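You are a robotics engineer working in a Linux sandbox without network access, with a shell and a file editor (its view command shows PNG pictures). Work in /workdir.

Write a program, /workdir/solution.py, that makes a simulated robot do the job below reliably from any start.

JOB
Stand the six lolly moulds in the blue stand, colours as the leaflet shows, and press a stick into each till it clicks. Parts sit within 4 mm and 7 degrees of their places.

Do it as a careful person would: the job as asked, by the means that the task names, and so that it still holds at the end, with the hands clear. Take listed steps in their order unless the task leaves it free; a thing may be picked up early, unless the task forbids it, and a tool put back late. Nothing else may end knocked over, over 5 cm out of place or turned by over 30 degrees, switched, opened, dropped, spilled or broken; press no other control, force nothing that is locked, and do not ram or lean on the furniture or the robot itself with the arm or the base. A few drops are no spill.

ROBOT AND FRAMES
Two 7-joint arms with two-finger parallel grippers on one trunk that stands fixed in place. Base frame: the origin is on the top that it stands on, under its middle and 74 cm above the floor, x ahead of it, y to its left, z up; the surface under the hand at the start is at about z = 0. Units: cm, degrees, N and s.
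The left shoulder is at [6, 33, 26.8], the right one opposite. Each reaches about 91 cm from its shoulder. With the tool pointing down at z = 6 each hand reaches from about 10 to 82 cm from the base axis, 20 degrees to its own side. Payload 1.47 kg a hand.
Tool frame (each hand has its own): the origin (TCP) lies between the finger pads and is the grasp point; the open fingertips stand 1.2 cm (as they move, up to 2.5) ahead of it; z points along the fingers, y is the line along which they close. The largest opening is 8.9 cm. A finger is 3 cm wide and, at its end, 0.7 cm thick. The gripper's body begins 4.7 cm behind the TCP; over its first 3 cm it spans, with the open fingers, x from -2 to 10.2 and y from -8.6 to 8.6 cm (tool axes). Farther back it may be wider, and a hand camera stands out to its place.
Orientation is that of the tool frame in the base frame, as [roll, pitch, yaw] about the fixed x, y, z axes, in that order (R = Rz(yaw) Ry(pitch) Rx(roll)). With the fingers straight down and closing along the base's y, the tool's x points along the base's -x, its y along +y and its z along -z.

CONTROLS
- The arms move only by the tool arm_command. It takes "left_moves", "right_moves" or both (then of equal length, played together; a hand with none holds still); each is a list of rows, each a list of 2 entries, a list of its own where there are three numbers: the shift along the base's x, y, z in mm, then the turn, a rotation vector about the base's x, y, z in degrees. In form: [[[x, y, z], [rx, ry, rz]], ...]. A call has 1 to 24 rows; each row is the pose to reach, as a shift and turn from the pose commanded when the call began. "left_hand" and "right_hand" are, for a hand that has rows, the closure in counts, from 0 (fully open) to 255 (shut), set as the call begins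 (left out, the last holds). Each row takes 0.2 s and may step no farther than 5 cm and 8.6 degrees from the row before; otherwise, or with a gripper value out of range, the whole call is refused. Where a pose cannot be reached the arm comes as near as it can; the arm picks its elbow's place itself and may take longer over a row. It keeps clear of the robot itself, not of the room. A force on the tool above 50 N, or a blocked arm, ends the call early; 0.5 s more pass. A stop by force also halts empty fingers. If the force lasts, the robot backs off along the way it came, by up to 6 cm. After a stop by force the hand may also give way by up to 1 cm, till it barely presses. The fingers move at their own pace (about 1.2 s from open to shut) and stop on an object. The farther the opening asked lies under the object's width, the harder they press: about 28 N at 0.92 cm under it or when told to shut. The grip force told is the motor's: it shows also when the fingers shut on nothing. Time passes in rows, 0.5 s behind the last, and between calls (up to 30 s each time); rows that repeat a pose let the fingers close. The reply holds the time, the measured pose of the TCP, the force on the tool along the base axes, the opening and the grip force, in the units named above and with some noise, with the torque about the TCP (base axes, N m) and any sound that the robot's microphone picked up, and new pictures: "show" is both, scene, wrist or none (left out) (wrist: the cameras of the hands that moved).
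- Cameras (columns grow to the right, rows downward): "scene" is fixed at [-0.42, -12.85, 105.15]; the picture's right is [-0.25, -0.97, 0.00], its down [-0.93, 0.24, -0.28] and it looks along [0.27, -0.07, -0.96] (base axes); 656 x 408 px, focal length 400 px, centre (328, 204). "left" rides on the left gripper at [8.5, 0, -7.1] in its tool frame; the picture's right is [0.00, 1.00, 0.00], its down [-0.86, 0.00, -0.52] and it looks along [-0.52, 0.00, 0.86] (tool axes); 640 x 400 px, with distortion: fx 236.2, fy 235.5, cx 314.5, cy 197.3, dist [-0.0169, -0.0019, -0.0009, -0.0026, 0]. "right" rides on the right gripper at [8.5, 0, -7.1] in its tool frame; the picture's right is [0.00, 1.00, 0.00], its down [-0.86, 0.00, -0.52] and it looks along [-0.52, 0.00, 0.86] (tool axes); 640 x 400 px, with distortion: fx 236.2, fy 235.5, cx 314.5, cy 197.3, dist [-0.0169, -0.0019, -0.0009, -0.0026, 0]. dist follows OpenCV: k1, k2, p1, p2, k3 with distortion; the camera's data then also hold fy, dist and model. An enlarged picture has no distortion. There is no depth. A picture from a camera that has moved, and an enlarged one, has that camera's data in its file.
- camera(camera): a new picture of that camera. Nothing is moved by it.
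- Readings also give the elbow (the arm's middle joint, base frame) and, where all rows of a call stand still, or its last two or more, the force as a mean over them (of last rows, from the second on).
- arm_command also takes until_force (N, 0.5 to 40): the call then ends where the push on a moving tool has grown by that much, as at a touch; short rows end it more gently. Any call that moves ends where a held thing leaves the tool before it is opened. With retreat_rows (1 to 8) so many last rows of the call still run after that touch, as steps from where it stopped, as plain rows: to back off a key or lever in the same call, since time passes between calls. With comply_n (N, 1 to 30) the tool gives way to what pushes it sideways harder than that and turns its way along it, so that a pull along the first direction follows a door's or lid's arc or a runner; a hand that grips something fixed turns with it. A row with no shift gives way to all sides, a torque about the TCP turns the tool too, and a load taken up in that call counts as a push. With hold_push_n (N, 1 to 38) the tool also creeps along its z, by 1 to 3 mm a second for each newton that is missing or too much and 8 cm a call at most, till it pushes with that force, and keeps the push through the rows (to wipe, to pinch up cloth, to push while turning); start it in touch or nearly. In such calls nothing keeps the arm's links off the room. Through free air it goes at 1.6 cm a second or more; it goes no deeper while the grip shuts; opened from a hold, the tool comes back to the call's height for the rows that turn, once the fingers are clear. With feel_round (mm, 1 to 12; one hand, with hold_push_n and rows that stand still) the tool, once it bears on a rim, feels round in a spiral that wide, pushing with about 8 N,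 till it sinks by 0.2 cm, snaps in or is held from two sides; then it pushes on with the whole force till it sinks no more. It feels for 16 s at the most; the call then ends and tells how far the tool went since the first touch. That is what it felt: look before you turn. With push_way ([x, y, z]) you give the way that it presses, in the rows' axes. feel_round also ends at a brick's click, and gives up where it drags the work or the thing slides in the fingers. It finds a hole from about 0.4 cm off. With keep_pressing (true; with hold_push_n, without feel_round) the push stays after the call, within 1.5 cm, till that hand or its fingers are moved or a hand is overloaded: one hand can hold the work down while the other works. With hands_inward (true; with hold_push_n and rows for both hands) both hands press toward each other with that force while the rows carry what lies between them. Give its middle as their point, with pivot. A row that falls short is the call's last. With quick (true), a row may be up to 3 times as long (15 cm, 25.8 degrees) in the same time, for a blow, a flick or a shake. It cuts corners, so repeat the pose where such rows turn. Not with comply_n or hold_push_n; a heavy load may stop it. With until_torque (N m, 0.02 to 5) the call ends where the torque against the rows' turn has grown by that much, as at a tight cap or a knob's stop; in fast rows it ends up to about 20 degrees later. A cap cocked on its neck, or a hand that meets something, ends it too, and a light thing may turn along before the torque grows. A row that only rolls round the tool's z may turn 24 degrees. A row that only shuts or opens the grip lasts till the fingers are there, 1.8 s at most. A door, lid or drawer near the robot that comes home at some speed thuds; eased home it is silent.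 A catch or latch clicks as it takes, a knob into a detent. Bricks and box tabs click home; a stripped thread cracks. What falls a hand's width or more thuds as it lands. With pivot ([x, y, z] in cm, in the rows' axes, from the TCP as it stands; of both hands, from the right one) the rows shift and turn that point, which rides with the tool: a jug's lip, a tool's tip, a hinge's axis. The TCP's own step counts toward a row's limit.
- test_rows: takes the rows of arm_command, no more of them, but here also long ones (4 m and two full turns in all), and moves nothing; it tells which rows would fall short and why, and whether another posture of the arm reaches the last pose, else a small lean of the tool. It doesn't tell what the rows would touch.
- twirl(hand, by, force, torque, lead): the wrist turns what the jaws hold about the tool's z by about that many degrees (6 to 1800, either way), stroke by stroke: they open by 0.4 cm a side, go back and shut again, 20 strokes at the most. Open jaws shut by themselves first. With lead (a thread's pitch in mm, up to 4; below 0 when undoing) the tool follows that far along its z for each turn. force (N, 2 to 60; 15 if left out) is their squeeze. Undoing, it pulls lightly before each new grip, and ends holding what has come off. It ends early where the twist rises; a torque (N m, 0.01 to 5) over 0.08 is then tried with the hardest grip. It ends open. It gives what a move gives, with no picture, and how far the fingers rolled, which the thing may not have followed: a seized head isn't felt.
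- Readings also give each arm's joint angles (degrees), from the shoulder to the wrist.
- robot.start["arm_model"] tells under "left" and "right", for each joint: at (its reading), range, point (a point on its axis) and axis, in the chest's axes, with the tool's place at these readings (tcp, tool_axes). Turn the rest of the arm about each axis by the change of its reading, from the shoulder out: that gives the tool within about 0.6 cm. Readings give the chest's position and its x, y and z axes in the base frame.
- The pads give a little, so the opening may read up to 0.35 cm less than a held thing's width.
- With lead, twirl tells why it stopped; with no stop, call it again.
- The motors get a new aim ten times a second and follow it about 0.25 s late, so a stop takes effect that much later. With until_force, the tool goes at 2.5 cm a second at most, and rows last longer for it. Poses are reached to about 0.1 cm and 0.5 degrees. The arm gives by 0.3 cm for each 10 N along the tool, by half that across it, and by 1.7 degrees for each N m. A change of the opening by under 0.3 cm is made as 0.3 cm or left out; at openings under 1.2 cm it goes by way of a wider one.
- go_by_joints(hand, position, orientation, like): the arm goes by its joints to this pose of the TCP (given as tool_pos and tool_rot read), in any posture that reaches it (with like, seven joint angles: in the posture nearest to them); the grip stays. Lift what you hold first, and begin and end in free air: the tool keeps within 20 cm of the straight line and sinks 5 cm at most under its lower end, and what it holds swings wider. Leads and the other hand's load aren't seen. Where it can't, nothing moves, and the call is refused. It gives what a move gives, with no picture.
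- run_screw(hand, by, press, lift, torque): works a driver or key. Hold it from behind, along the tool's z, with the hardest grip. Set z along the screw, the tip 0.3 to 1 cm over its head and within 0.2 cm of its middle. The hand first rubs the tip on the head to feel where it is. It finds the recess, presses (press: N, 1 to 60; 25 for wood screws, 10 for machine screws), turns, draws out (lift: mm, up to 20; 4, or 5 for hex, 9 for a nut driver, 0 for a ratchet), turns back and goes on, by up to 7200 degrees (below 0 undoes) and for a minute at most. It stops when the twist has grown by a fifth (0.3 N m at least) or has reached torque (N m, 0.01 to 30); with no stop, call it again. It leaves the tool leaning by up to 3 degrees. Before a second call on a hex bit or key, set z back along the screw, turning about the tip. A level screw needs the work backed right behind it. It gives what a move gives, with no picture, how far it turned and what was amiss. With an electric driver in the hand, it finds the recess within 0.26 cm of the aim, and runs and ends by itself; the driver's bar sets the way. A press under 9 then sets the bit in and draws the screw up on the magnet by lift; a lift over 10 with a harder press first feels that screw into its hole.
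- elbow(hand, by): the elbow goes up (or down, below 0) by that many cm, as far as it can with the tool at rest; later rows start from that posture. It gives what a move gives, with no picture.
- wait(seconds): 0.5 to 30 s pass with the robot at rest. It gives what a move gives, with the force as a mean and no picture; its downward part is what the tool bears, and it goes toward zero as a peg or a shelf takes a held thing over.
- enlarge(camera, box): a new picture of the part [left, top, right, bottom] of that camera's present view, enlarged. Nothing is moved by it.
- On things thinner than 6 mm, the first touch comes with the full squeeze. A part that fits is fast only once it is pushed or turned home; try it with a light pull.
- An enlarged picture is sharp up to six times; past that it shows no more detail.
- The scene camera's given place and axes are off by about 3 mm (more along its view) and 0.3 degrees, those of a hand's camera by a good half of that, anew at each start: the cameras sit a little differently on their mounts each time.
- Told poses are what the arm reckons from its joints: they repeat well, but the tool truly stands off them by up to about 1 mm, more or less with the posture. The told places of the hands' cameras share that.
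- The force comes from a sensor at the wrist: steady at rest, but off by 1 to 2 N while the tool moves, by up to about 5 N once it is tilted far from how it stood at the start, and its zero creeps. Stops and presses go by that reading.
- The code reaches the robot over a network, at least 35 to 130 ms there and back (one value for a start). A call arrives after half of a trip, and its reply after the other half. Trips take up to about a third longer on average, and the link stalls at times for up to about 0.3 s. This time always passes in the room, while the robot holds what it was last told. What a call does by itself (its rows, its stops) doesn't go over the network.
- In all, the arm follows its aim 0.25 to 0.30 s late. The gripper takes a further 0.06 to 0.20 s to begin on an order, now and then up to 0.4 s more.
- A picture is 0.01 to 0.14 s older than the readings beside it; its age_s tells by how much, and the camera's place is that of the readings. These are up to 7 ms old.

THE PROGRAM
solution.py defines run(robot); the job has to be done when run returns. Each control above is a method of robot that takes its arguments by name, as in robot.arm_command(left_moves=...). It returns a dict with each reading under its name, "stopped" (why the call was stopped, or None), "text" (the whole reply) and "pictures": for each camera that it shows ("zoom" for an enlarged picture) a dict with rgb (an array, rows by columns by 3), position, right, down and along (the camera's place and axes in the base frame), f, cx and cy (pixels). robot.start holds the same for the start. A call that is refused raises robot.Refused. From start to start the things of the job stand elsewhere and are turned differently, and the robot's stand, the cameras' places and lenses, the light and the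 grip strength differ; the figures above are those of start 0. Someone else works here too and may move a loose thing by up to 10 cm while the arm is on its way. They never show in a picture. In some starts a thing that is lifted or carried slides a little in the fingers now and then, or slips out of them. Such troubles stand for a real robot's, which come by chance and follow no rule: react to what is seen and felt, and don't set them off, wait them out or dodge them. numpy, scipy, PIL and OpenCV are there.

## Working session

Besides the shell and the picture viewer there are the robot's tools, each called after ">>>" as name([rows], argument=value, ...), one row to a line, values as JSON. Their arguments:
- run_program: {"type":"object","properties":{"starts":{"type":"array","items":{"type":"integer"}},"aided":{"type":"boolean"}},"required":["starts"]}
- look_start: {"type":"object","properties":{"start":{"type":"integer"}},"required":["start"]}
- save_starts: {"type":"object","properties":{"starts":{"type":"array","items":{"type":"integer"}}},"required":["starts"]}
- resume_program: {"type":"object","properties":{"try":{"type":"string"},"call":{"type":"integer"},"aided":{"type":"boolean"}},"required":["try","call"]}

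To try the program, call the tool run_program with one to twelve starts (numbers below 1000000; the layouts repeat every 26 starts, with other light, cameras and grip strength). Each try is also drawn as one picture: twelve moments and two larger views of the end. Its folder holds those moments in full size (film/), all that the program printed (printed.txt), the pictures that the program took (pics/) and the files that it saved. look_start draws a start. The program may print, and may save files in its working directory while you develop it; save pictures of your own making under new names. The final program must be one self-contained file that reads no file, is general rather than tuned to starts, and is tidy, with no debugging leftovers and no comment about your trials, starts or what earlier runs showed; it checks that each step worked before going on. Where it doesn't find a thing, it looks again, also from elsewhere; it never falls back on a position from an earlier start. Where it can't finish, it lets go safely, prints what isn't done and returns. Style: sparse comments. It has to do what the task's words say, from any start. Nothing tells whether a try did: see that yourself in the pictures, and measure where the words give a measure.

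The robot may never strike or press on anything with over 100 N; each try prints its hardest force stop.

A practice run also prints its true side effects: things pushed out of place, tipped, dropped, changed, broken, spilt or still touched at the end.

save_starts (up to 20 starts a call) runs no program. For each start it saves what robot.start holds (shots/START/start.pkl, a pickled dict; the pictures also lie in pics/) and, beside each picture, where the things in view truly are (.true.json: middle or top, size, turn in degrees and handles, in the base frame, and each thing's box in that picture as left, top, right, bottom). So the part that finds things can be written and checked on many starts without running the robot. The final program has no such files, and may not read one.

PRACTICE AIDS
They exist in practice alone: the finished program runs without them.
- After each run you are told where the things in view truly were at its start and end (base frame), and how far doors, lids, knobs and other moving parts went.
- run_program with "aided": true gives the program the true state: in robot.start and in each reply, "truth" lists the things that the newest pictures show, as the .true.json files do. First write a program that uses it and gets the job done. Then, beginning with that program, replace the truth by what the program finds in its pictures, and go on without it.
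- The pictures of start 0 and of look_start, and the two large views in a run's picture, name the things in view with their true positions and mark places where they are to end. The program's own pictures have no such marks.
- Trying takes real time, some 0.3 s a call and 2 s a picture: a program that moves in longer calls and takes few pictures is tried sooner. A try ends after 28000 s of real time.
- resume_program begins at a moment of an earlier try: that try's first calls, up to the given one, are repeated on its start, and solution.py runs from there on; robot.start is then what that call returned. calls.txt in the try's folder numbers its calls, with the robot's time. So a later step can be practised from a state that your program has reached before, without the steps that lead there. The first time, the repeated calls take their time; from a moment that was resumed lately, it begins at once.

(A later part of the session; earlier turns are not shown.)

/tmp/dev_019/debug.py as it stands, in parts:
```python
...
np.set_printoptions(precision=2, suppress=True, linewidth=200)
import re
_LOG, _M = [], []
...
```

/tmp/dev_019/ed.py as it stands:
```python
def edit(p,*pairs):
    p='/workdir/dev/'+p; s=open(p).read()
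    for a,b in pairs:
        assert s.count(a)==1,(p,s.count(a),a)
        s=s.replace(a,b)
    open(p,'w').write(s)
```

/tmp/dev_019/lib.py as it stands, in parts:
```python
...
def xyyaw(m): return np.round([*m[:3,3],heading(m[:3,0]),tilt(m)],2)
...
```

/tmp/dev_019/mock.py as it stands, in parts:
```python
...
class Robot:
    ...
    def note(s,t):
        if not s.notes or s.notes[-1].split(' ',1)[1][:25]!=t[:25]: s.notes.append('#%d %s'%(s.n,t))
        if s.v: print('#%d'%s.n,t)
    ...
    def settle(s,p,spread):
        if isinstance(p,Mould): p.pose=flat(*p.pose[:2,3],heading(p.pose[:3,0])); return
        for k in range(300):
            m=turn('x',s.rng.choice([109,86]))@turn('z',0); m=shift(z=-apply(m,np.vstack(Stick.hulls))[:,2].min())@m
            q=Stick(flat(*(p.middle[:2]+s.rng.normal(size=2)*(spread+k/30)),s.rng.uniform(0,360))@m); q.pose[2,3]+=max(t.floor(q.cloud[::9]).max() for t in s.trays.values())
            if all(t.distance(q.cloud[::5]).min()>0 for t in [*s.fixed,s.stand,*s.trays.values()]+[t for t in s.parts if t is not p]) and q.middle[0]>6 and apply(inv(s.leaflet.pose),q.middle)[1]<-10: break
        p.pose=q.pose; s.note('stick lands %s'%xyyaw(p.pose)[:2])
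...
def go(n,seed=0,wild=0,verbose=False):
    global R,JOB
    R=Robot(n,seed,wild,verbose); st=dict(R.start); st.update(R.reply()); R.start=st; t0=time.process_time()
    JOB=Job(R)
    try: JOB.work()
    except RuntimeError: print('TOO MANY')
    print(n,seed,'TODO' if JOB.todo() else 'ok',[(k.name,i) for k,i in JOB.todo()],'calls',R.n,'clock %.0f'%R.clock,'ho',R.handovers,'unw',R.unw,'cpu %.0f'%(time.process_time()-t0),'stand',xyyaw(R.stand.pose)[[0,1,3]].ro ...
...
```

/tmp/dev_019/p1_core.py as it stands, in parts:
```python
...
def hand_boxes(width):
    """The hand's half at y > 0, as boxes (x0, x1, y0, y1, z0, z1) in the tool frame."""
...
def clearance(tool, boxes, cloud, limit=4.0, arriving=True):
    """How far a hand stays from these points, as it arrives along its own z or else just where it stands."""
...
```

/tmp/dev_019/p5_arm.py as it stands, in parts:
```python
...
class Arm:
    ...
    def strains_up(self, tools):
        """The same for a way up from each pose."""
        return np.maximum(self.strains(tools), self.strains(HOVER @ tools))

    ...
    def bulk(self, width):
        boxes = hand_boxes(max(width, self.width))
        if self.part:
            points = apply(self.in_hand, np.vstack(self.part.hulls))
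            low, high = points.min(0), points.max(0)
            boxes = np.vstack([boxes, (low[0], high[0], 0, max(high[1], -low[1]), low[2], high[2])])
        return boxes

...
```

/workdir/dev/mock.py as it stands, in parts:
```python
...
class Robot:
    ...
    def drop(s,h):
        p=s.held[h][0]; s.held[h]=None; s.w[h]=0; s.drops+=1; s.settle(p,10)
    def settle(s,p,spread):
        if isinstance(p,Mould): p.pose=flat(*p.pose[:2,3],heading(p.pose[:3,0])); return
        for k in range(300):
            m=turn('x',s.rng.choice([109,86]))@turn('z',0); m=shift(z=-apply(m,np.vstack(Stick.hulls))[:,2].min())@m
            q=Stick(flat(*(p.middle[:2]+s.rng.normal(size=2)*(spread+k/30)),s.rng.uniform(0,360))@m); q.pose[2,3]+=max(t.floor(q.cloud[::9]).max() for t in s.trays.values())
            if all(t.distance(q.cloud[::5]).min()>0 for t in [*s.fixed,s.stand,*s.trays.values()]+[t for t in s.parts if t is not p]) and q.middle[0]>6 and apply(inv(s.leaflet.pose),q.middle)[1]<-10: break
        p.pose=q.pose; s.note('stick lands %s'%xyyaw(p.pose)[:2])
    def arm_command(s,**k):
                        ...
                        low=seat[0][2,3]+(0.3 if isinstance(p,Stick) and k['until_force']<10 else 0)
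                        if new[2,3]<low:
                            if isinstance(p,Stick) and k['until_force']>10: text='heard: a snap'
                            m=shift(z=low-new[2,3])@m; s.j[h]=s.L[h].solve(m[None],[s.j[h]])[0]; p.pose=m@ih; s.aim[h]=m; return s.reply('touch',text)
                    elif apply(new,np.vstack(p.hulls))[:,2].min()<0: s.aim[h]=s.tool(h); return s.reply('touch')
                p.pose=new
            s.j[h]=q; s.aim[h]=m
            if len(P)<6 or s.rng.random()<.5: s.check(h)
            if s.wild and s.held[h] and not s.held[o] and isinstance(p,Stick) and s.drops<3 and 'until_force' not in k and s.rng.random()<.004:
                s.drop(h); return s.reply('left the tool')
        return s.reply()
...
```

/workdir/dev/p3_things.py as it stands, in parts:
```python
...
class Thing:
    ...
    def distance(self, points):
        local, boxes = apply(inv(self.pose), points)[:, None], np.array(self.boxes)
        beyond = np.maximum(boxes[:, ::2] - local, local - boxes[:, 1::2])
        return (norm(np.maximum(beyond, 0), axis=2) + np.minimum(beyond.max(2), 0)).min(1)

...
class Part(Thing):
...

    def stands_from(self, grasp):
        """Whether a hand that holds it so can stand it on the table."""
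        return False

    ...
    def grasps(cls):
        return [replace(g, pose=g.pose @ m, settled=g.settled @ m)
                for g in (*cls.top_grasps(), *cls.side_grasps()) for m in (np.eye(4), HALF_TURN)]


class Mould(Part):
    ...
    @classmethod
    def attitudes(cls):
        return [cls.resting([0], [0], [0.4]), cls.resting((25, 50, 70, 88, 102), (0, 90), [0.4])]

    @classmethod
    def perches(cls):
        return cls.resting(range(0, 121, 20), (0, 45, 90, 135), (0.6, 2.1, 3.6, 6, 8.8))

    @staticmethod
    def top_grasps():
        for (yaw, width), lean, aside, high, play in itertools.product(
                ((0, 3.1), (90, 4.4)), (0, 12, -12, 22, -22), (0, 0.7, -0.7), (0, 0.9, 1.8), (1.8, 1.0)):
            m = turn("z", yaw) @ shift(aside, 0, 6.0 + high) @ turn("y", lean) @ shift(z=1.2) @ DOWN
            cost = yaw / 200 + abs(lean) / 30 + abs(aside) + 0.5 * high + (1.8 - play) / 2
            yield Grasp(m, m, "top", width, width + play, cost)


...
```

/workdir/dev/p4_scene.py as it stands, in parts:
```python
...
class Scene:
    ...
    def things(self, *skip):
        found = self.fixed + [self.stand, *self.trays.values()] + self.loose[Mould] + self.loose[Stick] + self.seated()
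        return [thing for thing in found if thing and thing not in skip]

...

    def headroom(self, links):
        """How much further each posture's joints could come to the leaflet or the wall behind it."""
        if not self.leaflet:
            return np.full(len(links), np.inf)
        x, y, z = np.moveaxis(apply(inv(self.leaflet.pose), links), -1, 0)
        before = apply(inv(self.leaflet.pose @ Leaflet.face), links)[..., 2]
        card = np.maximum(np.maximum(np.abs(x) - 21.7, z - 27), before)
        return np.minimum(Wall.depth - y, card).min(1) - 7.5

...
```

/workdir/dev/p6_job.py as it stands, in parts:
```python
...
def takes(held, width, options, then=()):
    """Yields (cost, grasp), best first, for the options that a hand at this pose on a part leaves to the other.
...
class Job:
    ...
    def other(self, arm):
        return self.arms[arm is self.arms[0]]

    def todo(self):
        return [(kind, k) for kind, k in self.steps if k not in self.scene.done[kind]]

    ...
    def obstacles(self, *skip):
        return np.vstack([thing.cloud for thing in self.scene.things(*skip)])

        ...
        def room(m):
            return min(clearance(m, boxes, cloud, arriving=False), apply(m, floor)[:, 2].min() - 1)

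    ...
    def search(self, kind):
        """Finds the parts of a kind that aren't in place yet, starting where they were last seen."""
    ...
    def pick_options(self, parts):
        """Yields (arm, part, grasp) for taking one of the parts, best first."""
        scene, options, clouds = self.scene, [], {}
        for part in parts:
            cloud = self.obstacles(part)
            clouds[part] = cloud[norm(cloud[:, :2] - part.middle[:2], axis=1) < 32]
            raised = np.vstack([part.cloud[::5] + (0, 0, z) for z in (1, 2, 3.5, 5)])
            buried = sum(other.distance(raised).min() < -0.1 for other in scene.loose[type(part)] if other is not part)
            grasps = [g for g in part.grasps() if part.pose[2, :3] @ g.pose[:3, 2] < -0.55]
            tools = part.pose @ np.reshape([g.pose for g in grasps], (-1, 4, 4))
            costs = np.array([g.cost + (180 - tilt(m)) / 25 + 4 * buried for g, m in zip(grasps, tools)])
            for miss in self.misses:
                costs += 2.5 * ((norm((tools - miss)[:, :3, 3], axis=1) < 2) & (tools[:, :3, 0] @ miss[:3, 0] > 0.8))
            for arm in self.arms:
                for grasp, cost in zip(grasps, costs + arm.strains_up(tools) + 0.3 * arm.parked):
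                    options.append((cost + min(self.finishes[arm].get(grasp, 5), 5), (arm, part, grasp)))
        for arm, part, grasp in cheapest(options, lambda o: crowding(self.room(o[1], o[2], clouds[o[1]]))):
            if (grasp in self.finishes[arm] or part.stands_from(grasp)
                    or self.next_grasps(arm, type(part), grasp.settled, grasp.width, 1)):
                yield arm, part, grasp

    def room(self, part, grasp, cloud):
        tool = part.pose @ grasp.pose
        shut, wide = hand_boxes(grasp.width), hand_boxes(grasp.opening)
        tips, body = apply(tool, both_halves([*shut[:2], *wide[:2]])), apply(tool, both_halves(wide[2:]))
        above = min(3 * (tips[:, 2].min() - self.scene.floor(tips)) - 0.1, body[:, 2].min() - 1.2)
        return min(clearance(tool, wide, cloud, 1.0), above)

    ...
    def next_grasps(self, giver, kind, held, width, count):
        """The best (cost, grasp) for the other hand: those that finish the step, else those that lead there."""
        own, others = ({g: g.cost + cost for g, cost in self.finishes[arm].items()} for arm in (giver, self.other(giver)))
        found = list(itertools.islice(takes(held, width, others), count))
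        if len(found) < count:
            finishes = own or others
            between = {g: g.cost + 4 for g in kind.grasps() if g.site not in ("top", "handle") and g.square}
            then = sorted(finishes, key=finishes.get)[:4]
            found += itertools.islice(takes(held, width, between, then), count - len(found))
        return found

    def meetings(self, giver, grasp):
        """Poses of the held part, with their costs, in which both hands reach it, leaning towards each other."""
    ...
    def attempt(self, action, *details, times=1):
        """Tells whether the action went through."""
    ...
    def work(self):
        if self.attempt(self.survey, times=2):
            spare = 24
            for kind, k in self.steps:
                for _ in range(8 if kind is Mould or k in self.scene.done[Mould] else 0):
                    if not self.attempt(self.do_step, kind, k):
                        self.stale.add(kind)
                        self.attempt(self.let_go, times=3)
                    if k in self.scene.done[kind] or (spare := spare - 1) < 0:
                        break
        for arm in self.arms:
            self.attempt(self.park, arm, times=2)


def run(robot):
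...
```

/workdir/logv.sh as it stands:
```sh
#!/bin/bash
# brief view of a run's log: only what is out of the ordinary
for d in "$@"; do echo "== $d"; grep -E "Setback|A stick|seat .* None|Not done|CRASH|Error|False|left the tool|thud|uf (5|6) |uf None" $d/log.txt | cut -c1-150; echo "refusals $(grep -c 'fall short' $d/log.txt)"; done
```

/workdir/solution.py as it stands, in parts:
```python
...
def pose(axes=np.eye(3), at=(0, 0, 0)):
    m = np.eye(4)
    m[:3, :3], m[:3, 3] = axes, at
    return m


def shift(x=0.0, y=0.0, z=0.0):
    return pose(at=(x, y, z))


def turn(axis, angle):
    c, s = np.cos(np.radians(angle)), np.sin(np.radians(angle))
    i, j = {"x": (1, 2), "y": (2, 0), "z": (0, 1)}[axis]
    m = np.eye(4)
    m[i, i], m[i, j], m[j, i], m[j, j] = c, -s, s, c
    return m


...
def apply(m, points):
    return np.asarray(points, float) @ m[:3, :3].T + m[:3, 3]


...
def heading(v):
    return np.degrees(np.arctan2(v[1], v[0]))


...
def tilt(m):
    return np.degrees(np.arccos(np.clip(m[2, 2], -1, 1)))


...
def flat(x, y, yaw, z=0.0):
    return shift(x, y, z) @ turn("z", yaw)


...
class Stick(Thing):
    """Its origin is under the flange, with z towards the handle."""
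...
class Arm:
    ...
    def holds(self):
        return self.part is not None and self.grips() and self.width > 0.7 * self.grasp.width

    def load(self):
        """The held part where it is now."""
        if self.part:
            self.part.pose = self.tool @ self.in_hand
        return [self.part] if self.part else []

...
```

```bash
cd /workdir && cat > /tmp/e1.py <<'E'
exec(open('dev/ed.py').read())
edit('p6_job.py',
('''            costs = np.array([g.cost + (180 - tilt(m)) / 25 + 4 * buried for g, m in zip(grasps, tools)])
''','''            costs = np.array([g.cost + (180 - tilt(m)) / 25 for g, m in zip(grasps, tools)])
            costs += 4 * buried - 9 * scene.on_stand(part)
'''),
('''        if self.attempt(self.survey, times=2):
            spare = 24
            for kind, k in self.steps:
                for _ in range(8 if kind is Mould or k in self.scene.done[Mould] else 0):
                    if not self.attempt(self.do_step, kind, k):
                        self.stale.add(kind)
                        self.attempt(self.let_go, times=3)
                    if k in self.scene.done[kind] or (spare := spare - 1) < 0:
                        break
''','''        if self.attempt(self.survey, times=2):
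            failures = Counter()
            while sum(failures.values()) < 32:
                steps = [(kind, k) for kind, k in self.todo()
                         if failures[kind, k] < 10 and (kind is Mould or k in self.scene.done[Mould])]
                if not steps:
                    break
                kind, k = min(steps, key=lambda step: (step[0] is Stick, failures[step] // 5))
                if not self.attempt(self.do_step, kind, k):
                    self.stale.add(kind)
                    self.attempt(self.let_go, times=3)
                failures[kind, k] += k not in self.scene.done[kind]
'''))
edit('p4_scene.py',
('''    def headroom(self, links):''','''    def on_stand(self, part):
        return bool((np.abs(apply(inv(self.stand.pose), part.middle)[:2]) < (12, 8)).all())

    def headroom(self, links):'''))
open('dev/sabotage.py','w').write('''

# ---- development: let go of parts on purpose to practise the recovery
_rng = np.random.default_rng(); _play = Arm.play; _left = dict(SAB)
def _sab(arm, poses, width=None, loaded=False, **o):
    if arm.part and not _J.other(arm).part and not o and width is None and len(poses) > 5 and _left.get(arm.part.name, 0) > 0 and _rng.random() < SAB['p']:
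        _left[arm.part.name] -= 1
        i = _rng.integers(len(poses) // 3, len(poses) - 1); shut = arm.grasp.width - arm.part.pinch
        if r := _play(arm, poses[:i]): return r
        print('#%d DROP' % _S.n, arm.part.name, arm.load()[0].middle)
        _play(arm, poses[i:i + 3], width=arm.width + 1.5); _play(arm, [arm.aim], width=shut, loaded=True)
        if not arm.holds(): return 'dropped on purpose'
        return _play(arm, poses[i + 3:])
    return _play(arm, poses, width, loaded, **o)
Arm.play = _sab
if SAB.get('only'):
    _todo = Job.todo
    Job.todo = lambda j: [s for s in _todo(j) if s[0].name == SAB['only']]
''')
open('build.sh','w').write('''#!/bin/bash
# build.sh | build.sh final | build.sh "dict(mould=3,stick=0,p=.3,only='mould')"
cd /workdir; cat dev/p[0-9]*.py > solution.py; [ "$1" = final ] || cat dev/debug.py >> solution.py
if [ -n "$1" -a "$1" != final ]; then echo "SAB = $1" >> solution.py; cat dev/sabotage.py >> solution.py; fi
python -c "import solution" && wc -l solution.py
''')
edit('mock.py',
('''        if isinstance(p,Mould): p.pose=flat(*p.pose[:2,3],heading(p.pose[:3,0])); return
        for k in range(300):
            m=turn('x',s.rng.choice([109,86]))@turn('z',0); m=shift(z=-apply(m,np.vstack(Stick.hulls))[:,2].min())@m
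            q=Stick(''','''        if isinstance(p,Mould) and spread==1 and tilt(p.pose)<5: p.pose=flat(*p.pose[:2,3],heading(p.pose[:3,0])); return
        for k in range(300):
            m=turn('x',s.rng.choice([109,86])) if isinstance(p,Stick) else turn('x',88)@turn('z',s.rng.choice([0,0,90])); m=shift(z=-apply(m,np.vstack(p.hulls))[:,2].min())@m
            q=type(p)('''),
('''s.note('stick lands %s'%xyyaw(p.pose)[:2])''','''s.note('%s lands %s'%(p.name,xyyaw(p.pose)[:2]))'''),
('''and isinstance(p,Stick) and s.drops<3 and 'until_force' not in k and s.rng.random()<.004''','''and s.drops<4 and 'until_force' not in k and s.rng.random()<(.004 if isinstance(p,Stick) else .015)'''),
('''s.settle(p,10)''','''s.settle(p,10 if isinstance(p,Stick) else 5)'''))
E
python /tmp/e1.py && sed -i 's/^import re$//' dev/debug.py && sed -i 's/Setback|A stick|/Setback|DROP|/' logv.sh && (python dev/mock.py "[1,2,3,4,5,6]" 1 > /tmp/o1 & python dev/mock.py "[0,7,8,9,13,14]" 1 > /tmp/o2; wait; cat /tmp/o1 /tmp/o2 | grep -v "left the hand" | cut -c1-150)
```

```text
1 1 ok [] calls 428 clock 756 ho 9 unw 12 cpu 33 stand [  29.  -29. -164.] 
     #362 stick lands [ 30.55 -10.34] 
2 1 ok [] calls 467 clock 789 ho 6 unw 16 cpu 29 stand [ 36. -24.  46.] 
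     #65 mould lands [ 15.55 -21.92] 
     #131 mould lands [ 31.12 -11.22] 
     #162 mould lands [31.7  -5.93] 
     #163 hit Mould by right -0.5 
     #196 mould lands [37.14 -8.  ] 
3 1 ok [] calls 401 clock 711 ho 7 unw 11 cpu 27 stand [ 34. -33.  -1.] 
     #98 mould lands [ 36.59 -21.53] 
4 1 ok [] calls 542 clock 932 ho 8 unw 20 cpu 35 stand [ 24. -26. -83.] 
     #188 stick lands [17.97 -4.99] 
     #347 stick lands [ 35.19 -23.96] 
5 1 ok [] calls 469 clock 826 ho 6 unw 20 cpu 30 stand [ 30. -27. -90.] 
     #80 mould lands [41.45 -3.94] 
     #105 mould lands [32.27 -4.5 ] 
     #125 mould lands [39.25 -4.3 ] 
     #146 mould lands [37.09 -6.46] 
6 1 ok [] calls 523 clock 939 ho 11 unw 23 cpu 36 stand [ 42. -28. -85.] 
     #64 mould lands [19.97 -0.06] 
     #88 mould lands [ 21.86 -19.97] 
     #124 mould lands [ 26.19 -17.55] 
     #149 mould lands [ 15.16 -16.74] 
0 1 TODO [('mould', 5), ('stick', 5)] calls 549 clock 982 ho 3 unw 27 cpu 39 stand [ 28. -29. -90.] 
     #152 mould lands [26.11  2.69] 
     #172 Setback there is no way to hand the mould over 
     #177 put down mould 
     #177 mould lands [27.45 20.09] 
     #177 hit Mould by right -0.5 
     #199 mould lands [29.59  0.87] 
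     #222 mould lands [21.76 -7.97] 
     #244 mould lands [29.55  6.62] 
     #268 Setback there is no way to hand the mould over 
     #273 put down mould
7 1 ok [] calls 443 clock 791 ho 8 unw 16 cpu 33 stand [ 27. -27. -98.] 
     #95 mould lands [44.16 -4.58] 
     #98 Setback the fingers missed the mould 
     #380 stick lands [31.63  4.06] 
8 1 ok [] calls 661 clock 1153 ho 17 unw 19 cpu 55 stand [ 22. -31. -93.] 
     #132 mould lands [33.17 -1.19] 
     #150 mould lands [20.82 -6.22] 
     #204 Setback there is no way to hand the mould over 
     #209 put down mould 
     #209 mould lands [24.26 20.29] 
     #234 mould lands [32.86 19.46] 
     #272 mould lands [26.77  1.58] 
     #290 Setback there is no way to hand the mould over 
     #295 put down mould 
     #295 mould lands [24.77 21.31]
9 1 ok [] calls 506 clock 884 ho 9 unw 17 cpu 35 stand [ 35. -30. -93.] 
     #83 mould lands [40.72 -6.97] 
     #150 mould lands [35.92 -8.11] 
     #408 stick lands [35.81  6.24] 
     #450 stick lands [ 20.69 -38.63] 
13 1 ok [] calls 533 clock 861 ho 5 unw 20 cpu 31 stand [ 34.   3. -19.] 
     #87 mould lands [20.85 33.41] 
     #102 Setback there is no way to take a mould 
     #144 mould lands [40.89 22.51] 
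     #165 mould lands [20.16  6.17] 
     #272 mould lands [18.12  3.92] 
14 1 ok [] calls 417 clock 707 ho 4 unw 14 cpu 28 stand [ 30. -29. -76.] 
     #68 mould lands [ 20.5  -21.87] 
     #109 mould lands [17.68  0.4 ] 
     #128 mould lands [11.89  0.66] 
     #145 held hit Trunk 
     #148 mould lands [22.2   1.66] 
```

```bash
cd /workdir && cat > /tmp/d5.py <<'E'
import sys
src=open('/workdir/dev/mock.py').read().split("if __name__")[0]; exec(src)
_ho=Job.hand_over
class Stop(BaseException): pass
def ho(s,giver):
    try: return _ho(s,giver)
    except Setback as e:
        if 'no way' not in str(e): raise
        part=giver.part; taker=s.other(giver); cloud=s.obstacles()
        print(giver.name,giver.grasp.site,giver.grasp.width,inv(giver.in_hand).round(2),{a.name:len(f) for a,f in s.finishes.items()})
        gs=s.next_grasps(giver,type(part),inv(giver.in_hand),giver.width,16)
        for c,g in gs:
            ms=[(c,p) for c,p in s.meetings(giver,g) if c<np.inf]
            rooms=[min(clearance(p@inv(giver.in_hand),giver.bulk(6.),cloud),clearance(p@g.pose,hand_boxes(g.opening),cloud)) for _,p in ms]
            print('%.1f'%c,g.site,g.width,g.pose[:3,2].round(2),g.pose[:3,0].round(2),len(ms),sum(r>3 for r in rooms),'%.1f'%min([c for c,_ in ms],default=99))
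        raise Stop
Job.hand_over=ho
try: go(int(sys.argv[1]),int(sys.argv[2]),1)
except Stop: pass
E
python /tmp/d5.py 0 1 & python /tmp/d5.py 8 1 > /tmp/o2; wait; cat /tmp/o2
```

```text
right body 4.226923076923077 [[ 0.    1.    0.    0.  ]
 [ 0.    0.   -1.    1.86]
 [-1.    0.   -0.    3.6 ]
 [ 0.    0.    0.    1.  ]] {'left': 0, 'right': 160}
right body 4.226923076923077 [[ 0.    1.   -0.   -0.  ]
 [-0.   -0.   -1.    2.56]
 [-1.    0.    0.    3.6 ]
 [ 0.    0.    0.    1.  ]] {'left': 0, 'right': 36}
```

```bash
cd /workdir && cat > /tmp/e1.py <<'E'
exec(open('dev/ed.py').read())
edit('p6_job.py',
('''        found = list(itertools.islice(takes(held, width, others), count))''',
'''        standing = {g: g.cost + 4 for g in kind.grasps() if kind.stands_from(g)}
        found = list(itertools.islice(takes(held, width, standing | others), count))'''))
edit('p3_things.py',
('''    def stands_from(self, grasp):
        """Whether''','''    @staticmethod
    def stands_from(grasp):
        """Whether'''),
('''    def stands_from(self, grasp):
        return grasp''','''    @staticmethod
    def stands_from(grasp):
        return grasp'''))
E
python /tmp/e1.py && (python dev/mock.py "[0,8,2]" 1 > /tmp/o1 & python dev/mock.py "[0,8,14]" 2 > /tmp/o2; wait; cat /tmp/o1 /tmp/o2 | grep -v -E "left the hand|lands" | cut -c1-150); ./build.sh "dict(mould=4,p=.3,only='mould')"
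```

```text
0 1 TODO [('mould', 5), ('stick', 5)] calls 456 clock 776 ho 6 unw 19 cpu 30 stand [ 28. -29. -90.] 
     #188 put down mould 
     #224 Setback there is no way to take a mould 
8 1 ok [] calls 656 clock 1180 ho 12 unw 30 cpu 46 stand [ 22. -31. -93.] 
     #188 put down mould 
     #323 put down mould
2 1 ok [] calls 467 clock 789 ho 6 unw 16 cpu 29 stand [ 36. -24.  46.] 
     #163 hit Mould by right -0.5 
0 2 TODO [('mould', 4), ('stick', 4)] calls 632 clock 1041 ho 6 unw 18 cpu 37 stand [ 21. -29. -91.] 
     #131 Setback there is no way to take a mould 
     #319 hit Leaflet by right -0.3 
     #407 put down mould 
     #452 Setback there is no way to take a mould
8 2 ok [] calls 523 clock 922 ho 10 unw 20 cpu 38 stand [ 23. -32. -81.] 
     #204 put down mould
14 2 TODO [('mould', 0), ('mould', 3), ('stick', 0), ('stick', 3)] calls 466 clock 687 ho 1 unw 16 cpu 30 stand [ 31. -31. -99.] 
     #89 Setback the fingers missed the mould 
     #119 Setback there is no way to take a mould 
     #307 Setback there is no way to take a mould
1826 solution.py
```

```bash
cd /workdir && cat > /tmp/d6.py <<'E'
import sys
src=open('/workdir/dev/mock.py').read().split("if __name__")[0]; exec(src)
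_se=Job.seize
class Stop(BaseException): pass
cnt=[0]
def se(s,parts):
    try: return _se(s,parts)
    except Setback as e:
        if 'no way' not in str(e): raise
        for part in parts:
            print(part.name,xyyaw(part.pose),part.middle,'axis',part.pose[:3,2],[(type(t).__name__,round(t.distance(part.cloud).min(),1)) for t in s.scene.things(part) if t.distance(part.cloud).min()<4])
            cloud=s.obstacles(part); gs=[g for g in part.grasps() if part.pose[2,:3]@g.pose[:3,2]<-.55]
            rooms=np.array([s.room(part,g,cloud) for g in gs]); print(len(gs),'room',np.sort(rooms)[-5:])
            for a in s.arms:
                st=a.strains_up([part.pose@g.pose for g in gs]); ok=(st<np.inf); print(a.name,ok.sum(),(ok&(rooms>-.25)).sum(),np.sort(rooms[ok])[-3:])
        print(len(list(itertools.islice(s.pick_options(parts),150))))
        raise Stop
Job.seize=se
try: go(int(sys.argv[1]),int(sys.argv[2]),1)
except Stop: pass
E
(python /tmp/d6.py 0 1; python /tmp/d6.py 0 2) > /tmp/o1 & (python /tmp/d6.py 14 2; python /tmp/d6.py 13 1) > /tmp/o2; wait; cat /tmp/o1 /tmp/o2
```

```text
mould [ 17.49 -35.62   1.9  -59.23  88.  ] [ 15.44 -32.19   2.04] axis [-0.51  0.86  0.03] [('Trunk', np.float64(0.0)), ('Stand', np.float64(2.1))]
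256 room [0.39 0.65 0.65 0.66 0.66]
left 0 0 []
right 34 0 [-0.39 -0.39 -0.39]
0
mould [ 12.48 -19.68   1.25 -76.73  88.  ] [  8.58 -20.6    1.39] axis [-0.97 -0.23  0.03] [('Trunk', np.float64(3.3)), ('Stand', np.float64(1.7)), ('Mould', np.float64(3.6))]
190 room [-0.52 -0.52 -0.49 -0.47 -0.47]
left 0 0 []
right 43 0 [-0.99 -0.98 -0.98]
0
mould [19.87 -3.92  1.75 70.27 88.  ] [23.63 -5.26  1.89] axis [ 0.94 -0.34  0.03] [('Tray', np.float64(3.7)), ('Mould', np.float64(0.7)), ('Mould', np.float64(2.2))]
190 room [-0.35 -0.34 -0.34 -0.33 -0.33]
left 190 0 [-0.34 -0.33 -0.33]
right 190 0 [-0.34 -0.33 -0.33]
mould [  28.99   -1.77    1.75 -108.84   88.  ] [25.21 -0.48  1.89] axis [-0.95  0.32  0.03] [('Mould', np.float64(0.7)), ('Mould', np.float64(2.2)), ('Mould', np.float64(2.9)), ('Mould', np.float64(0.7))]
190 room [-0.44 -0.37 -0.37 -0.36 -0.36]
left 178 0 [-0.37 -0.36 -0.36]
right 178 0 [-0.37 -0.36 -0.36]
0
mould [  20.85   33.41    1.25 -164.34   88.  ] [19.77 37.26  1.39] axis [-0.27  0.96  0.03] [('Tray', np.float64(1.8)), ('Mould', np.float64(2.6)), ('Mould', np.float64(2.4))]
190 room [-0.06 -0.06 -0.06  0.66  0.66]
left 33 0 [-1.4  -0.89 -0.89]
right 0 0 []
0
```

>>> run_program(starts=[15,20,1,2,3,4], aided=true)

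```text
start 15: the program ran to its end; ended at 589 s after 318 calls; force stops 0; side effects: none; picture: runs/020_start15/film.png
truly, at the start (base frame, cm): lolly stand middle [38.7, -29.0, 1.8], turned 84.0 degrees; carrot lolly mould middle [40.2, -0.7, 4.5], turned -87.0 degrees; mango lolly mould middle [40.5, -8.2, 4.5], turned -87.0 degrees; berry lolly mould middle [39.8, 6.8, 4.5], turned -87.0 degrees; carrot lolly mould middle [34.8, -8.5, 4.5], turned 114.0 degrees; mango lolly mould middle [28.4, -9.6, 4.5], turned 93.0 degrees; berry lolly mould middle [30.2, -1.2, 4.5], turned -87.0 degrees; lolly stick middle [37.6, -48.3, 2.5], turned -160.0 degrees; lolly stick middle [40.8, -56.5, 6.0], turned -90.0 degrees; lolly stick middle [40.8, -64.0, 6.0], turned -90.0 degrees; lolly stick middle [23.0, -47.2, 2.1], turned -87.0 degrees; lolly stick middle [26.8, -56.0, 2.6], turned 129.0 degrees; lolly stick middle [34.1, -60.8, 2.6], turned -91.0 degrees; white mould tray middle [35.2, -0.9, 0.7], turned -87.0 degrees; white stick tray middle [35.8, -56.5, 3.1], turned -90.0 degrees; smoothie lollies leaflet middle [61.2, -23.2, 13.3], turned -91.0 degrees
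truly, at the end (base frame, cm): lolly stand middle [38.7, -29.2, 1.8], turned 84.0 degrees; carrot lolly mould middle [43.1, -22.5, 4.8], turned -96.0 degrees; mango lolly mould middle [42.3, -29.6, 4.8], turned -96.0 degrees; berry lolly mould middle [41.5, -36.7, 4.8], turned -96.0 degrees; carrot lolly mould middle [36.0, -21.7, 4.8], turned 84.0 degrees; mango lolly mould middle [35.2, -28.9, 4.8], turned -96.0 degrees; berry lolly mould middle [34.4, -35.9, 4.8], turned 84.0 degrees; lolly stick middle [37.6, -48.3, 2.5], turned -160.0 degrees; lolly stick middle [40.8, -56.5, 6.0], turned -90.0 degrees; lolly stick middle [40.8, -64.0, 6.0], turned -90.0 degrees; lolly stick middle [23.0, -47.2, 2.1], turned -87.0 degrees; lolly stick middle [26.8, -56.0, 2.6], turned 129.0 degrees; lolly stick middle [34.1, -60.8, 2.6], turned -91.0 degrees; white stick tray middle [35.8, -56.5, 3.1], turned -90.0 degrees
Setback: dropped on purpose.
Setback: dropped on purpose.
Setback: the mould no longer lies as it did.
Setback: dropped on purpose.
Setback: dropped on purpose.
cpu 81 pics 61

start 20: the program ran to its end; ended at 581 s after 304 calls; force stops 0; side effects: none; picture: runs/020_start20/film.png
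truly, at the start (base frame, cm): lolly stand middle [39.3, -28.3, 1.8], turned -92.0 degrees; carrot lolly mould middle [43.7, -2.7, 4.5], turned 44.0 degrees; mango lolly mould middle [44.1, -11.1, 4.5], turned -90.0 degrees; berry lolly mould middle [41.8, 4.9, 4.5], turned -47.0 degrees; carrot lolly mould middle [36.9, -3.0, 4.5], turned -30.0 degrees; mango lolly mould middle [21.0, -1.5, 4.0], turned 33.0 degrees; berry lolly mould middle [19.5, 6.1, 4.0], turned 28.0 degrees; lolly stick middle [42.0, -46.7, 2.5], turned -145.0 degrees; lolly stick middle [40.8, -56.5, 6.0], turned -90.0 degrees; lolly stick middle [40.8, -64.0, 6.0], turned -90.0 degrees; lolly stick middle [32.4, -45.4, 2.7], turned -174.0 degrees; lolly stick middle [30.8, -56.5, 6.0], turned -90.0 degrees; lolly stick middle [30.8, -64.0, 6.0], turned -90.0 degrees; white mould tray middle [35.8, -1.5, 0.7], turned -90.0 degrees; white stick tray middle [35.8, -56.5, 3.1], turned -90.0 degrees; smoothie lollies leaflet middle [59.6, -22.0, 13.3], turned -90.0 degrees
truly, at the end (base frame, cm): lolly stand middle [39.3, -28.4, 1.8], turned -92.0 degrees; carrot lolly mould middle [35.9, -21.1, 4.8], turned -92.0 degrees; mango lolly mould middle [43.0, -28.5, 4.8], turned -91.0 degrees; berry lolly mould middle [42.7, -35.6, 4.8], turned -92.0 degrees; carrot lolly mould middle [43.1, -21.3, 4.8], turned 88.0 degrees; mango lolly mould middle [35.7, -28.3, 4.8], turned 88.0 degrees; berry lolly mould middle [35.5, -35.5, 4.8], turned 88.0 degrees; lolly stick middle [42.0, -46.7, 2.5], turned -145.0 degrees; lolly stick middle [40.8, -56.5, 6.0], turned -90.0 degrees; lolly stick middle [40.8, -64.0, 6.0], turned -90.0 degrees; lolly stick middle [32.4, -45.4, 2.7], turned -174.0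 degrees; lolly stick middle [30.8, -56.5, 6.0], turned -90.0 degrees; lolly stick middle [30.8, -64.0, 6.0], turned -90.0 degrees; white stick tray middle [35.8, -56.5, 3.1], turned -90.0 degrees
Setback: the mould no longer lies as it did.
Setback: dropped on purpose.
Setback: dropped on purpose.
Setback: dropped on purpose.
Setback: dropped on purpose.
Setback: the mould has left the hand.
cpu 100 pics 58

start 1: the program ran to its end; ended at 974 s after 443 calls; force stops 0; side effects: none; picture: runs/020_start1/film.png
truly, at the start (base frame, cm): lolly stand middle [35.3, -30.3, 1.8], turned 28.0 degrees; carrot lolly mould middle [43.8, -1.9, 4.5], turned 92.0 degrees; mango lolly mould middle [40.4, -10.7, 4.5], turned -95.0 degrees; berry lolly mould middle [44.0, 6.1, 4.5], turned -100.0 degrees; carrot lolly mould middle [35.5, -6.8, 4.5], turned -125.0 degrees; mango lolly mould middle [37.3, 5.3, 4.5], turned -31.0 degrees; berry lolly mould middle [27.8, -2.9, 4.5], turned 42.0 degrees; lolly stick middle [42.1, -46.1, 2.6], turned -164.0 degrees; lolly stick middle [29.6, -67.0, 2.6], turned 14.0 degrees; lolly stick middle [37.5, -63.6, 2.6], turned -49.0 degrees; lolly stick middle [33.6, -48.0, 2.6], turned 45.0 degrees; lolly stick middle [30.8, -56.5, 6.0], turned -90.0 degrees; lolly stick middle [22.8, -46.5, 2.1], turned -116.0 degrees; white mould tray middle [36.0, -2.9, 0.7], turned -95.0 degrees; smoothie lollies leaflet middle [60.9, -29.0, 13.3], turned -92.0 degrees
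truly, at the end (base frame, cm): lolly stand middle [35.3, -30.3, 1.8], turned 28.0 degrees; carrot lolly mould middle [40.0, -23.8, 4.8], turned -151.0 degrees; mango lolly mould middle [37.0, -33.5, 4.8], turned -151.0 degrees; berry lolly mould middle [27.3, -30.6, 4.8], turned -151.0 degrees; carrot lolly mould middle [43.4, -30.1, 4.8], turned -152.0 degrees; mango lolly mould middle [33.6, -27.2, 4.8], turned -151.0 degrees; berry lolly mould middle [30.7, -36.9, 4.8], turned 28.0 degrees; lolly stick middle [42.1, -46.1, 2.6], turned -164.0 degrees; lolly stick middle [29.6, -67.0, 2.6], turned 14.0 degrees; lolly stick middle [37.5, -63.6, 2.6], turned -49.0 degrees; lolly stick middle [33.6, -48.0, 2.6], turned 45.0 degrees; lolly stick middle [30.8, -56.5, 6.0], turned -90.0 degrees; lolly stick middle [22.8, -46.5, 2.1], turned -116.0 degrees; white stick tray middle [35.8, -56.5, 3.1], turned -90.0 degrees
Setback: the mould has left the hand.
Setback: the mould no longer lies as it did.
Setback: dropped on purpose.
Setback: dropped on purpose.
Setback: dropped on purpose.
Setback: the fingers met something on their way to the mould.
cpu 231 pics 87

start 2: the program ran to its end; ended at 373 s after 194 calls; force stops 0; side effects: none; picture: runs/020_start2/film.png
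truly, at the start (base frame, cm): lolly stand middle [40.6, -20.5, 1.8], turned -144.0 degrees; carrot lolly mould middle [27.7, 2.8, 4.5], turned 139.0 degrees; mango lolly mould middle [22.1, -16.2, 4.0], turned 130.0 degrees; berry lolly mould middle [19.8, 14.7, 4.5], turned -65.0 degrees; carrot lolly mould middle [15.6, 8.6, 4.5], turned -49.0 degrees; mango lolly mould middle [9.8, 2.5, 4.5], turned 66.0 degrees; berry lolly mould middle [21.3, 0.7, 4.5], turned 77.0 degrees; lolly stick middle [56.4, -27.0, 6.0], turned -45.0 degrees; lolly stick middle [57.7, -35.5, 2.6], turned -164.0 degrees; lolly stick middle [67.0, -37.6, 6.0], turned -45.0 degrees; lolly stick middle [41.6, -38.3, 2.1], turned -85.0 degrees; lolly stick middle [52.8, -41.3, 2.5], turned -106.0 degrees; lolly stick middle [60.0, -44.7, 6.0], turned -45.0 degrees; smoothie lollies leaflet middle [60.2, -0.9, 13.3], turned -42.0 degrees; white stick tray middle [58.2, -35.9, 3.1], turned -45.0 degrees; white mould tray middle [19.5, 4.5, 0.7], turned -45.0 degrees
truly, at the end (base frame, cm): lolly stand middle [40.6, -20.5, 1.8], turned -144.0 degrees; carrot lolly mould middle [37.0, -27.6, 4.8], turned -144.0 degrees; mango lolly mould middle [38.5, -17.6, 4.8], turned -144.0 degrees; berry lolly mould middle [48.5, -19.2, 4.8], turned -145.0 degrees; carrot lolly mould middle [32.7, -21.7, 4.8], turned -145.0 degrees; mango lolly mould middle [42.7, -23.3, 4.8], turned 36.0 degrees; berry lolly mould middle [44.3, -13.3, 4.8], turned 36.0 degrees; lolly stick middle [56.4, -27.0, 6.0], turned -45.0 degrees; lolly stick middle [57.7, -35.5, 2.6], turned -164.0 degrees; lolly stick middle [67.0, -37.6, 6.0], turned -45.0 degrees; lolly stick middle [41.6, -38.3, 2.1], turned -85.0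 degrees; lolly stick middle [52.8, -41.3, 2.5], turned -106.0 degrees; lolly stick middle [60.0, -44.7, 6.0], turned -45.0 degrees
Setback: dropped on purpose.
cpu 51 pics 38

start 3: the program ran to its end; ended at 919 s after 460 calls; force stops 0; side effects: none; picture: runs/020_start3/film.png
truly, at the start (base frame, cm): lolly stand middle [37.4, -27.5, 1.8], turned -7.0 degrees; carrot lolly mould middle [42.5, -0.1, 4.5], turned -94.0 degrees; mango lolly mould middle [41.9, -7.6, 4.5], turned -94.0 degrees; berry lolly mould middle [43.1, 7.4, 4.5], turned -94.0 degrees; carrot lolly mould middle [20.8, -8.1, 4.0], turned -83.0 degrees; mango lolly mould middle [29.3, -6.1, 4.5], turned -126.0 degrees; berry lolly mould middle [36.8, -0.6, 4.5], turned -76.0 degrees; lolly stick middle [19.6, -53.4, 2.1], turned -41.0 degrees; lolly stick middle [34.9, -58.8, 2.6], turned 9.0 degrees; lolly stick middle [34.6, -64.0, 3.8], turned 96.0 degrees; lolly stick middle [28.4, -49.9, 6.0], turned -86.0 degrees; lolly stick middle [29.0, -57.4, 6.0], turned -86.0 degrees; lolly stick middle [34.9, -47.4, 2.6], turned -83.0 degrees; white mould tray middle [37.6, 0.3, 0.7], turned -94.0 degrees; smoothie lollies leaflet middle [61.6, -31.7, 13.3], turned -92.0 degrees
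truly, at the end (base frame, cm): lolly stand middle [37.3, -27.5, 1.8], turned -8.0 degrees; carrot lolly mould middle [29.6, -30.1, 4.8], turned 173.0 degrees; mango lolly mould middle [37.7, -24.0, 4.8], turned -7.0 degrees; berry lolly mould middle [43.9, -32.0, 4.8], turned -8.0 degrees; carrot lolly mould middle [30.5, -23.0, 4.8], turned 172.0 degrees; mango lolly mould middle [36.7, -31.0, 4.8], turned 173.0 degrees; berry lolly mould middle [44.8, -24.9, 4.8], turned -8.0 degrees; lolly stick middle [19.6, -53.4, 2.1], turned -41.0 degrees; lolly stick middle [34.9, -58.8, 2.6], turned 9.0 degrees; lolly stick middle [34.6, -64.0, 3.8], turned 96.0 degrees; lolly stick middle [28.4, -49.9, 6.0], turned -86.0 degrees; lolly stick middle [29.0, -57.4, 6.0], turned -86.0 degrees; lolly stick middle [34.9, -47.4, 2.6], turned -83.0 degrees; white stick tray middle [34.0, -57.0, 3.1], turned -86.0 degrees
Setback: dropped on purpose.
Setback: the mould no longer lies as it did.
Setback: the mould no longer lies as it did.
Setback: the mould no longer lies as it did.
Setback: the mould no longer lies as it did.
Setback: dropped on purpose.
cpu 167 pics 88

start 4: the program ran to its end; ended at 561 s after 285 calls; force stops 0; side effects: none; picture: runs/020_start4/film.png
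truly, at the start (base frame, cm): lolly stand middle [32.1, -22.5, 1.8], turned -85.0 degrees; carrot lolly mould middle [36.7, 4.1, 4.5], turned 164.0 degrees; mango lolly mould middle [39.0, -4.4, 4.5], turned -92.0 degrees; berry lolly mould middle [39.0, 10.4, 4.5], turned 156.0 degrees; carrot lolly mould middle [16.6, 6.8, 4.0], turned 47.0 degrees; mango lolly mould middle [18.1, -0.7, 4.0], turned -99.0 degrees; berry lolly mould middle [27.1, -0.1, 4.5], turned 48.0 degrees; lolly stick middle [38.5, -40.6, 2.6], turned 7.0 degrees; lolly stick middle [33.8, -48.8, 2.6], turned 179.0 degrees; lolly stick middle [36.0, -59.2, 6.0], turned -92.0 degrees; lolly stick middle [18.7, -46.7, 1.8], turned 85.0 degrees; lolly stick middle [26.3, -51.4, 6.0], turned -92.0 degrees; lolly stick middle [28.7, -56.3, 2.6], turned 168.0 degrees; smoothie lollies leaflet middle [56.6, -24.9, 13.3], turned -92.0 degrees; white mould tray middle [30.8, 3.5, 0.7], turned -90.0 degrees; white stick tray middle [31.2, -51.6, 3.1], turned -92.0 degrees
truly, at the end (base frame, cm): lolly stand middle [32.1, -22.6, 1.8], turned -85.0 degrees; carrot lolly mould middle [28.0, -15.7, 4.8], turned 95.0 degrees; mango lolly mould middle [35.8, -22.3, 4.8], turned -85.0 degrees; berry lolly mould middle [36.3, -29.4, 4.8], turned 95.0 degrees; carrot lolly mould middle [35.2, -15.2, 4.8], turned 95.0 degrees; mango lolly mould middle [28.5, -22.9, 4.8], turned -86.0 degrees; berry lolly mould middle [29.1, -30.0, 4.8], turned 95.0 degrees; lolly stick middle [38.5, -40.6, 2.6], turned 7.0 degrees; lolly stick middle [33.8, -48.8, 2.6], turned 179.0 degrees; lolly stick middle [36.0, -59.2, 6.0], turned -92.0 degrees; lolly stick middle [18.7, -46.7, 1.8], turned 85.0 degrees; lolly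 stick middle [26.3, -51.4, 6.0], turned -92.0 degrees; lolly stick middle [28.7, -56.3, 2.6], turned 168.0 degrees; white stick tray middle [31.2, -51.6, 3.1], turned -92.0 degrees
Setback: dropped on purpose.
Setback: dropped on purpose.
Setback: dropped on purpose.
Setback: dropped on purpose.
cpu 89 pics 50
```

```bash
cd /workdir && for s in 1 3; do echo "=== $s"; python - <<E
import re
L=open('runs/020_start$s/log.txt').read().splitlines()
for i,l in enumerate(L):
    if l.startswith('     (') :
        t=float(re.search(r' t([\d.]+)',l).group(1)); q=float(re.search(r' q([\d.]+)',l).group(1))
        if (t>5 or q<.27) and l.strip()[-1].isdigit() and len(l.split())>7: print(l[:70])
    elif re.search(r'Setb|DROP|False|body|uf 6|left the tool|uf 5|uf 3',l): print(l[:135])
E
done
```

```text
=== 1
   #66 right uf None row 12 : the held thing left the tool;  ['heard: thud'] [43.4, -29.89, 19.99] [0.1, -0.2, -0.5] w 2.57
Setback: the mould has left the hand.
     (42.45 -27.13 5.32 y4 t90.6) s20.3 q0.53 53.00391 
     (42.31 -26.74 3.73 y-151 t71.0) s29.5 q0.42 55.310135
#88 follow mould False (42.31 -26.74 3.73 y-151 t71.0) err [0.1  0.14 0.04] t-17.0 sup 16.2 left 4.2 Mo0.20
Setback: the mould no longer lies as it did.
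     (42.48 -27.04 4.92 y-175 t85.0) s28.6 q0.55 55.10802 
#104 closed right body 4.226923076923077 open 5.9 cost 0.30 room 1.00 w 4.15 (42.34 -23.58 6.96 y94 t176.9) j [22, -1, -9, 148, 5, 32, 
#107 DROP mould [ 29.7  -14.76  14.81]
Setback: dropped on purpose.
     (29.10 -11.38 1.74 y154 t86.4) s23.0 q0.40 47.95089 
#128 DROP mould [ 39.73 -13.83  16.22]
Setback: dropped on purpose.
     (29.13 -11.40 1.80 y155 t87.1) s29.1 q0.53 52.967712 
     (41.30 -17.72 1.78 y120 t87.1) s26.3 q0.56 55.29353 
#150 closed left body 4.088461538461539 open 5.8 cost 0.60 room 0.48 w 4.03 (29.85 -9.84 3.71 y-115 t178.9) j [32, 24, 28, 122, -20, 38
#151 DROP mould [30.73 -7.74  6.28]
Setback: dropped on purpose.
     (41.29 -17.64 1.94 y-60 t88.7) s27.6 q0.54 54.722145 
     (29.11 -11.48 2.00 y159 t89.8) s28.6 q0.49 53.290874 
   #174 right uf 6 row 15 :  [] [38.57, -18.28, 5.1] [-0.7, -2.2, 2.9] w 5.92
Setback: the fingers met something on their way to the mould.
     (29.12 -11.49 2.10 y158 t89.4) s28.2 q0.49 53.550945 
     (41.29 -17.68 1.91 y-60 t87.5) s25.8 q0.49 56.943237 
   #189 right uf 6 row 18 :  [] [38.65, -18.25, 5.18] [0.8, -0.7, 1.0] w 5.74
Setback: the fingers met something on their way to the mould.
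     (29.12 -11.45 2.02 y158 t89.4) s28.4 q0.50 53.38264 
     (41.31 -17.65 1.90 y-60 t88.8) s26.7 q0.51 56.50579 
   #208 left uf 6 row 15 :  [] [38.64, -18.48, 5.12] [0.5, 0.8, 1.4] w 5.64
Setback: the fingers met something on their way to the mould.
     (41.24 -17.56 1.93 y-60 t89.1) s28.0 q0.55 55.019184 
     (29.08 -11.41 1.73 y-22 t86.0) s28.7 q0.49 53.326103 
#233 closed left body 4.226923076923077 open 5.9 cost 0.81 room -0.19 w 4.19 (38.01 -19.28 5.28 y-150 t164.2) j [67, 32, -9, 109, 16, 2
#234 DROP mould [ 37.3  -19.25   4.11]
Setback: dropped on purpose.
     (40.30 -17.89 1.68 y-59 t86.4) s26.9 q0.53 56.5696 
     (29.19 -11.14 0.36 y158 t55.9) s26.8 q0.35 54.43301 
#261 closed left body 4.088461538461539 open 5.8 cost 0.99 room 0.35 w 4.03 (29.76 -10.00 3.27 y-110 t172.5) j [60, 24, 3, 118, -10, 42
#269 held left body d [-0.96  0.02 -0.99] [-0.1 20.5  1.2] err [-0.02 -0.02 -0.  ] t0.0 1 Mo0.60
#289 follow mould False (37.34 5.35 0.52 y148 t0.1) err [0.04 0.04 0.02] t0.1 sup -1.6 left 0.0 Mo0.49 Mo0.54 Mo0.29
Setback: the mould no longer lies as it did.
     (40.31 -17.82 1.85 y-59 t87.8) s27.6 q0.50 55.284424 
Setback: there is no way to put the mould in.
   #368 right uf 3 row 20 :  [] [14.05, 12.06, 6.82] [-0.2, -1.5, -0.1] w 3.04
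     (40.33 -17.86 1.88 y-59 t89.3) s28.6 q0.62 53.149387
     (40.33 -17.86 1.88 y-59 t89.3) s28.6 q0.62 53.149387 
#415 closed left body 4.088461538461539 open 5.1 cost 1.34 room -0.15 w 4.0 (39.07 -18.07 4.55 y-152 t158.7) j [32, 36, 23, 106, 10, 29
#422 held left body d [-0.08  0.21  0.37] [ 2.6  1.7 -0.3] err [-0.03  0.02  0.08] t0.3 31 Mo0.04 Mo0.04 Mo0.03 Mo0.03 Mo0.04 Mo0.04
=== 3
#67 DROP mould [ 29.17 -21.04  17.18]
Setback: dropped on purpose.
     (28.30 -27.44 4.92 y166 t89.2) s20.4 q0.24 48.89976 
#90 follow mould False (28.30 -27.44 4.92 y166 t89.2) err [-0.44 -1.95 -2.62] t89.2 sup 12.7 left 7.4 Mo0.08
Setback: the mould no longer lies as it did.
     (28.30 -27.44 4.92 y166 t89.2) s20.4 q0.08 48.89976 
#118 follow mould False (29.80 -21.82 1.16 y152 t0.1) err [ 0.1  -0.21 -2.44] t0.1 sup 9.5 left 1.9 Mo0.20
Setback: the mould no longer lies as it did.
     (28.51 -27.07 1.44 y167 t60.8) s19.8 q0.28 50.59311 
#138 follow mould False (28.51 -27.07 1.44 y167 t60.8) err [-0.44 -2.06 -4.2 ] t60.8 sup 20.7 left 6.0 Mo0.19
Setback: the mould no longer lies as it did.
     (28.23 -27.41 4.89 y165 t89.0) s20.1 q0.25 49.17767 
#159 follow mould False (28.23 -27.41 4.89 y165 t89.0) err [-0.46 -1.94 -2.64] t89.0 sup 20.4 left 4.7 Mo0.14
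Setback: the mould no longer lies as it did.
     (28.23 -27.41 4.89 y165 t89.0) s20.1 q0.14 49.17767 
#193 DROP mould [ 29.78 -21.53  10.33]
Setback: dropped on purpose.
     (14.21 -19.20 2.15 y-111 t94.2) s29.2 q0.27 55.371536 
#272 DROP mould [36.75 -0.64 11.6 ]
Setback: dropped on purpose.
     (21.36 -21.50 2.33 y174 t92.5) s22.5 q0.37 57.53587
     (21.36 -21.50 2.33 y174 t92.5) s22.5 q0.37 57.53587 
     (35.23 1.83 2.42 y-76 t89.4) s21.7 q0.41 -17.207579 
#303 DROP mould [ 47.33 -10.4   17.24]
Setback: dropped on purpose.
     (35.23 1.85 2.42 y-43 t88.0) s21.7 q0.66 -17.207579 
     (21.18 -21.52 1.76 y7 t88.3) s22.5 q0.44 57.51831
     (21.18 -21.52 1.76 y7 t88.3) s22.5 q0.44 57.51831 
     (35.22 1.81 2.36 y-5 t89.3) s20.3 q0.44 -18.144663
     (21.18 -21.52 1.76 y7 t88.3) s22.5 q0.44 57.51831 
     (35.22 1.81 2.36 y-5 t89.3) s20.3 q0.44 -18.144663 
     (43.70 -8.08 2.32 y81 t79.6) s22.5 q0.48 -17.646778
#341 closed right body 2.9269230769230767 open 4.6 cost 0.30 room 1.00 w 2.88 (32.77 4.34 4.28 y133 t177.6) j [46, 15, 7, 133, -3, 29, 
#348 held right body d [-0.07 -0.04 -0.18] [ 0.5  2.1 -0. ] err [-0.11  0.   -0.15] t-1.0 1 Mo0.43
#372 closed left body 2.9269230769230767 open 4.6 cost 0.30 room 1.00 w 2.88 (41.37 -10.41 4.98 y49 t168.6) j [55, 27, -6, 113, 22, 34,
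#378 held left body d [-0.03  0.   -0.01] [-0.7 -0.4 -0.3] err [ 0.03 -0.02 -0.04] t0.6 31 Mo0.18 Mo0.19 Mo0.19 Mo0.18 Mo0.14 Mo0.08
#400 closed right body 2.7884615384615383 open 4.5 cost 0.60 room 1.00 w 2.73 (19.97 -21.18 3.80 y-17 t162.3) j [8, -25, 25, 174, 33, 4
#406 held right body d [-0.08  0.01 -0.03] [-0.   1.  -0.4] err [-0.06  0.02  0.02] t0.7 1 Mo0.55
   #415 left uf None row 5 : the held thing left the tool;  [] [37.98, -2.01, 15.44] [0.2, -0.7, -0.9] w 2.45
Setback: the mould has left the hand.
     (38.73 -1.60 2.23 y-96 t89.6) s22.5 q0.44 56.927773
#434 closed right body 2.9269230769230767 open 4.6 cost 0.30 room 1.00 w 2.85 (38.97 1.78 4.29 y85 t178.9) j [56, 19, -9, 126, 7, 34, -
#440 held right body d [ 0.1  -0.02 -0.21] [-0.6  0.6 -0.5] err [-0.03 -0.02 -0.02] t0.3 1 Mo0.42
```

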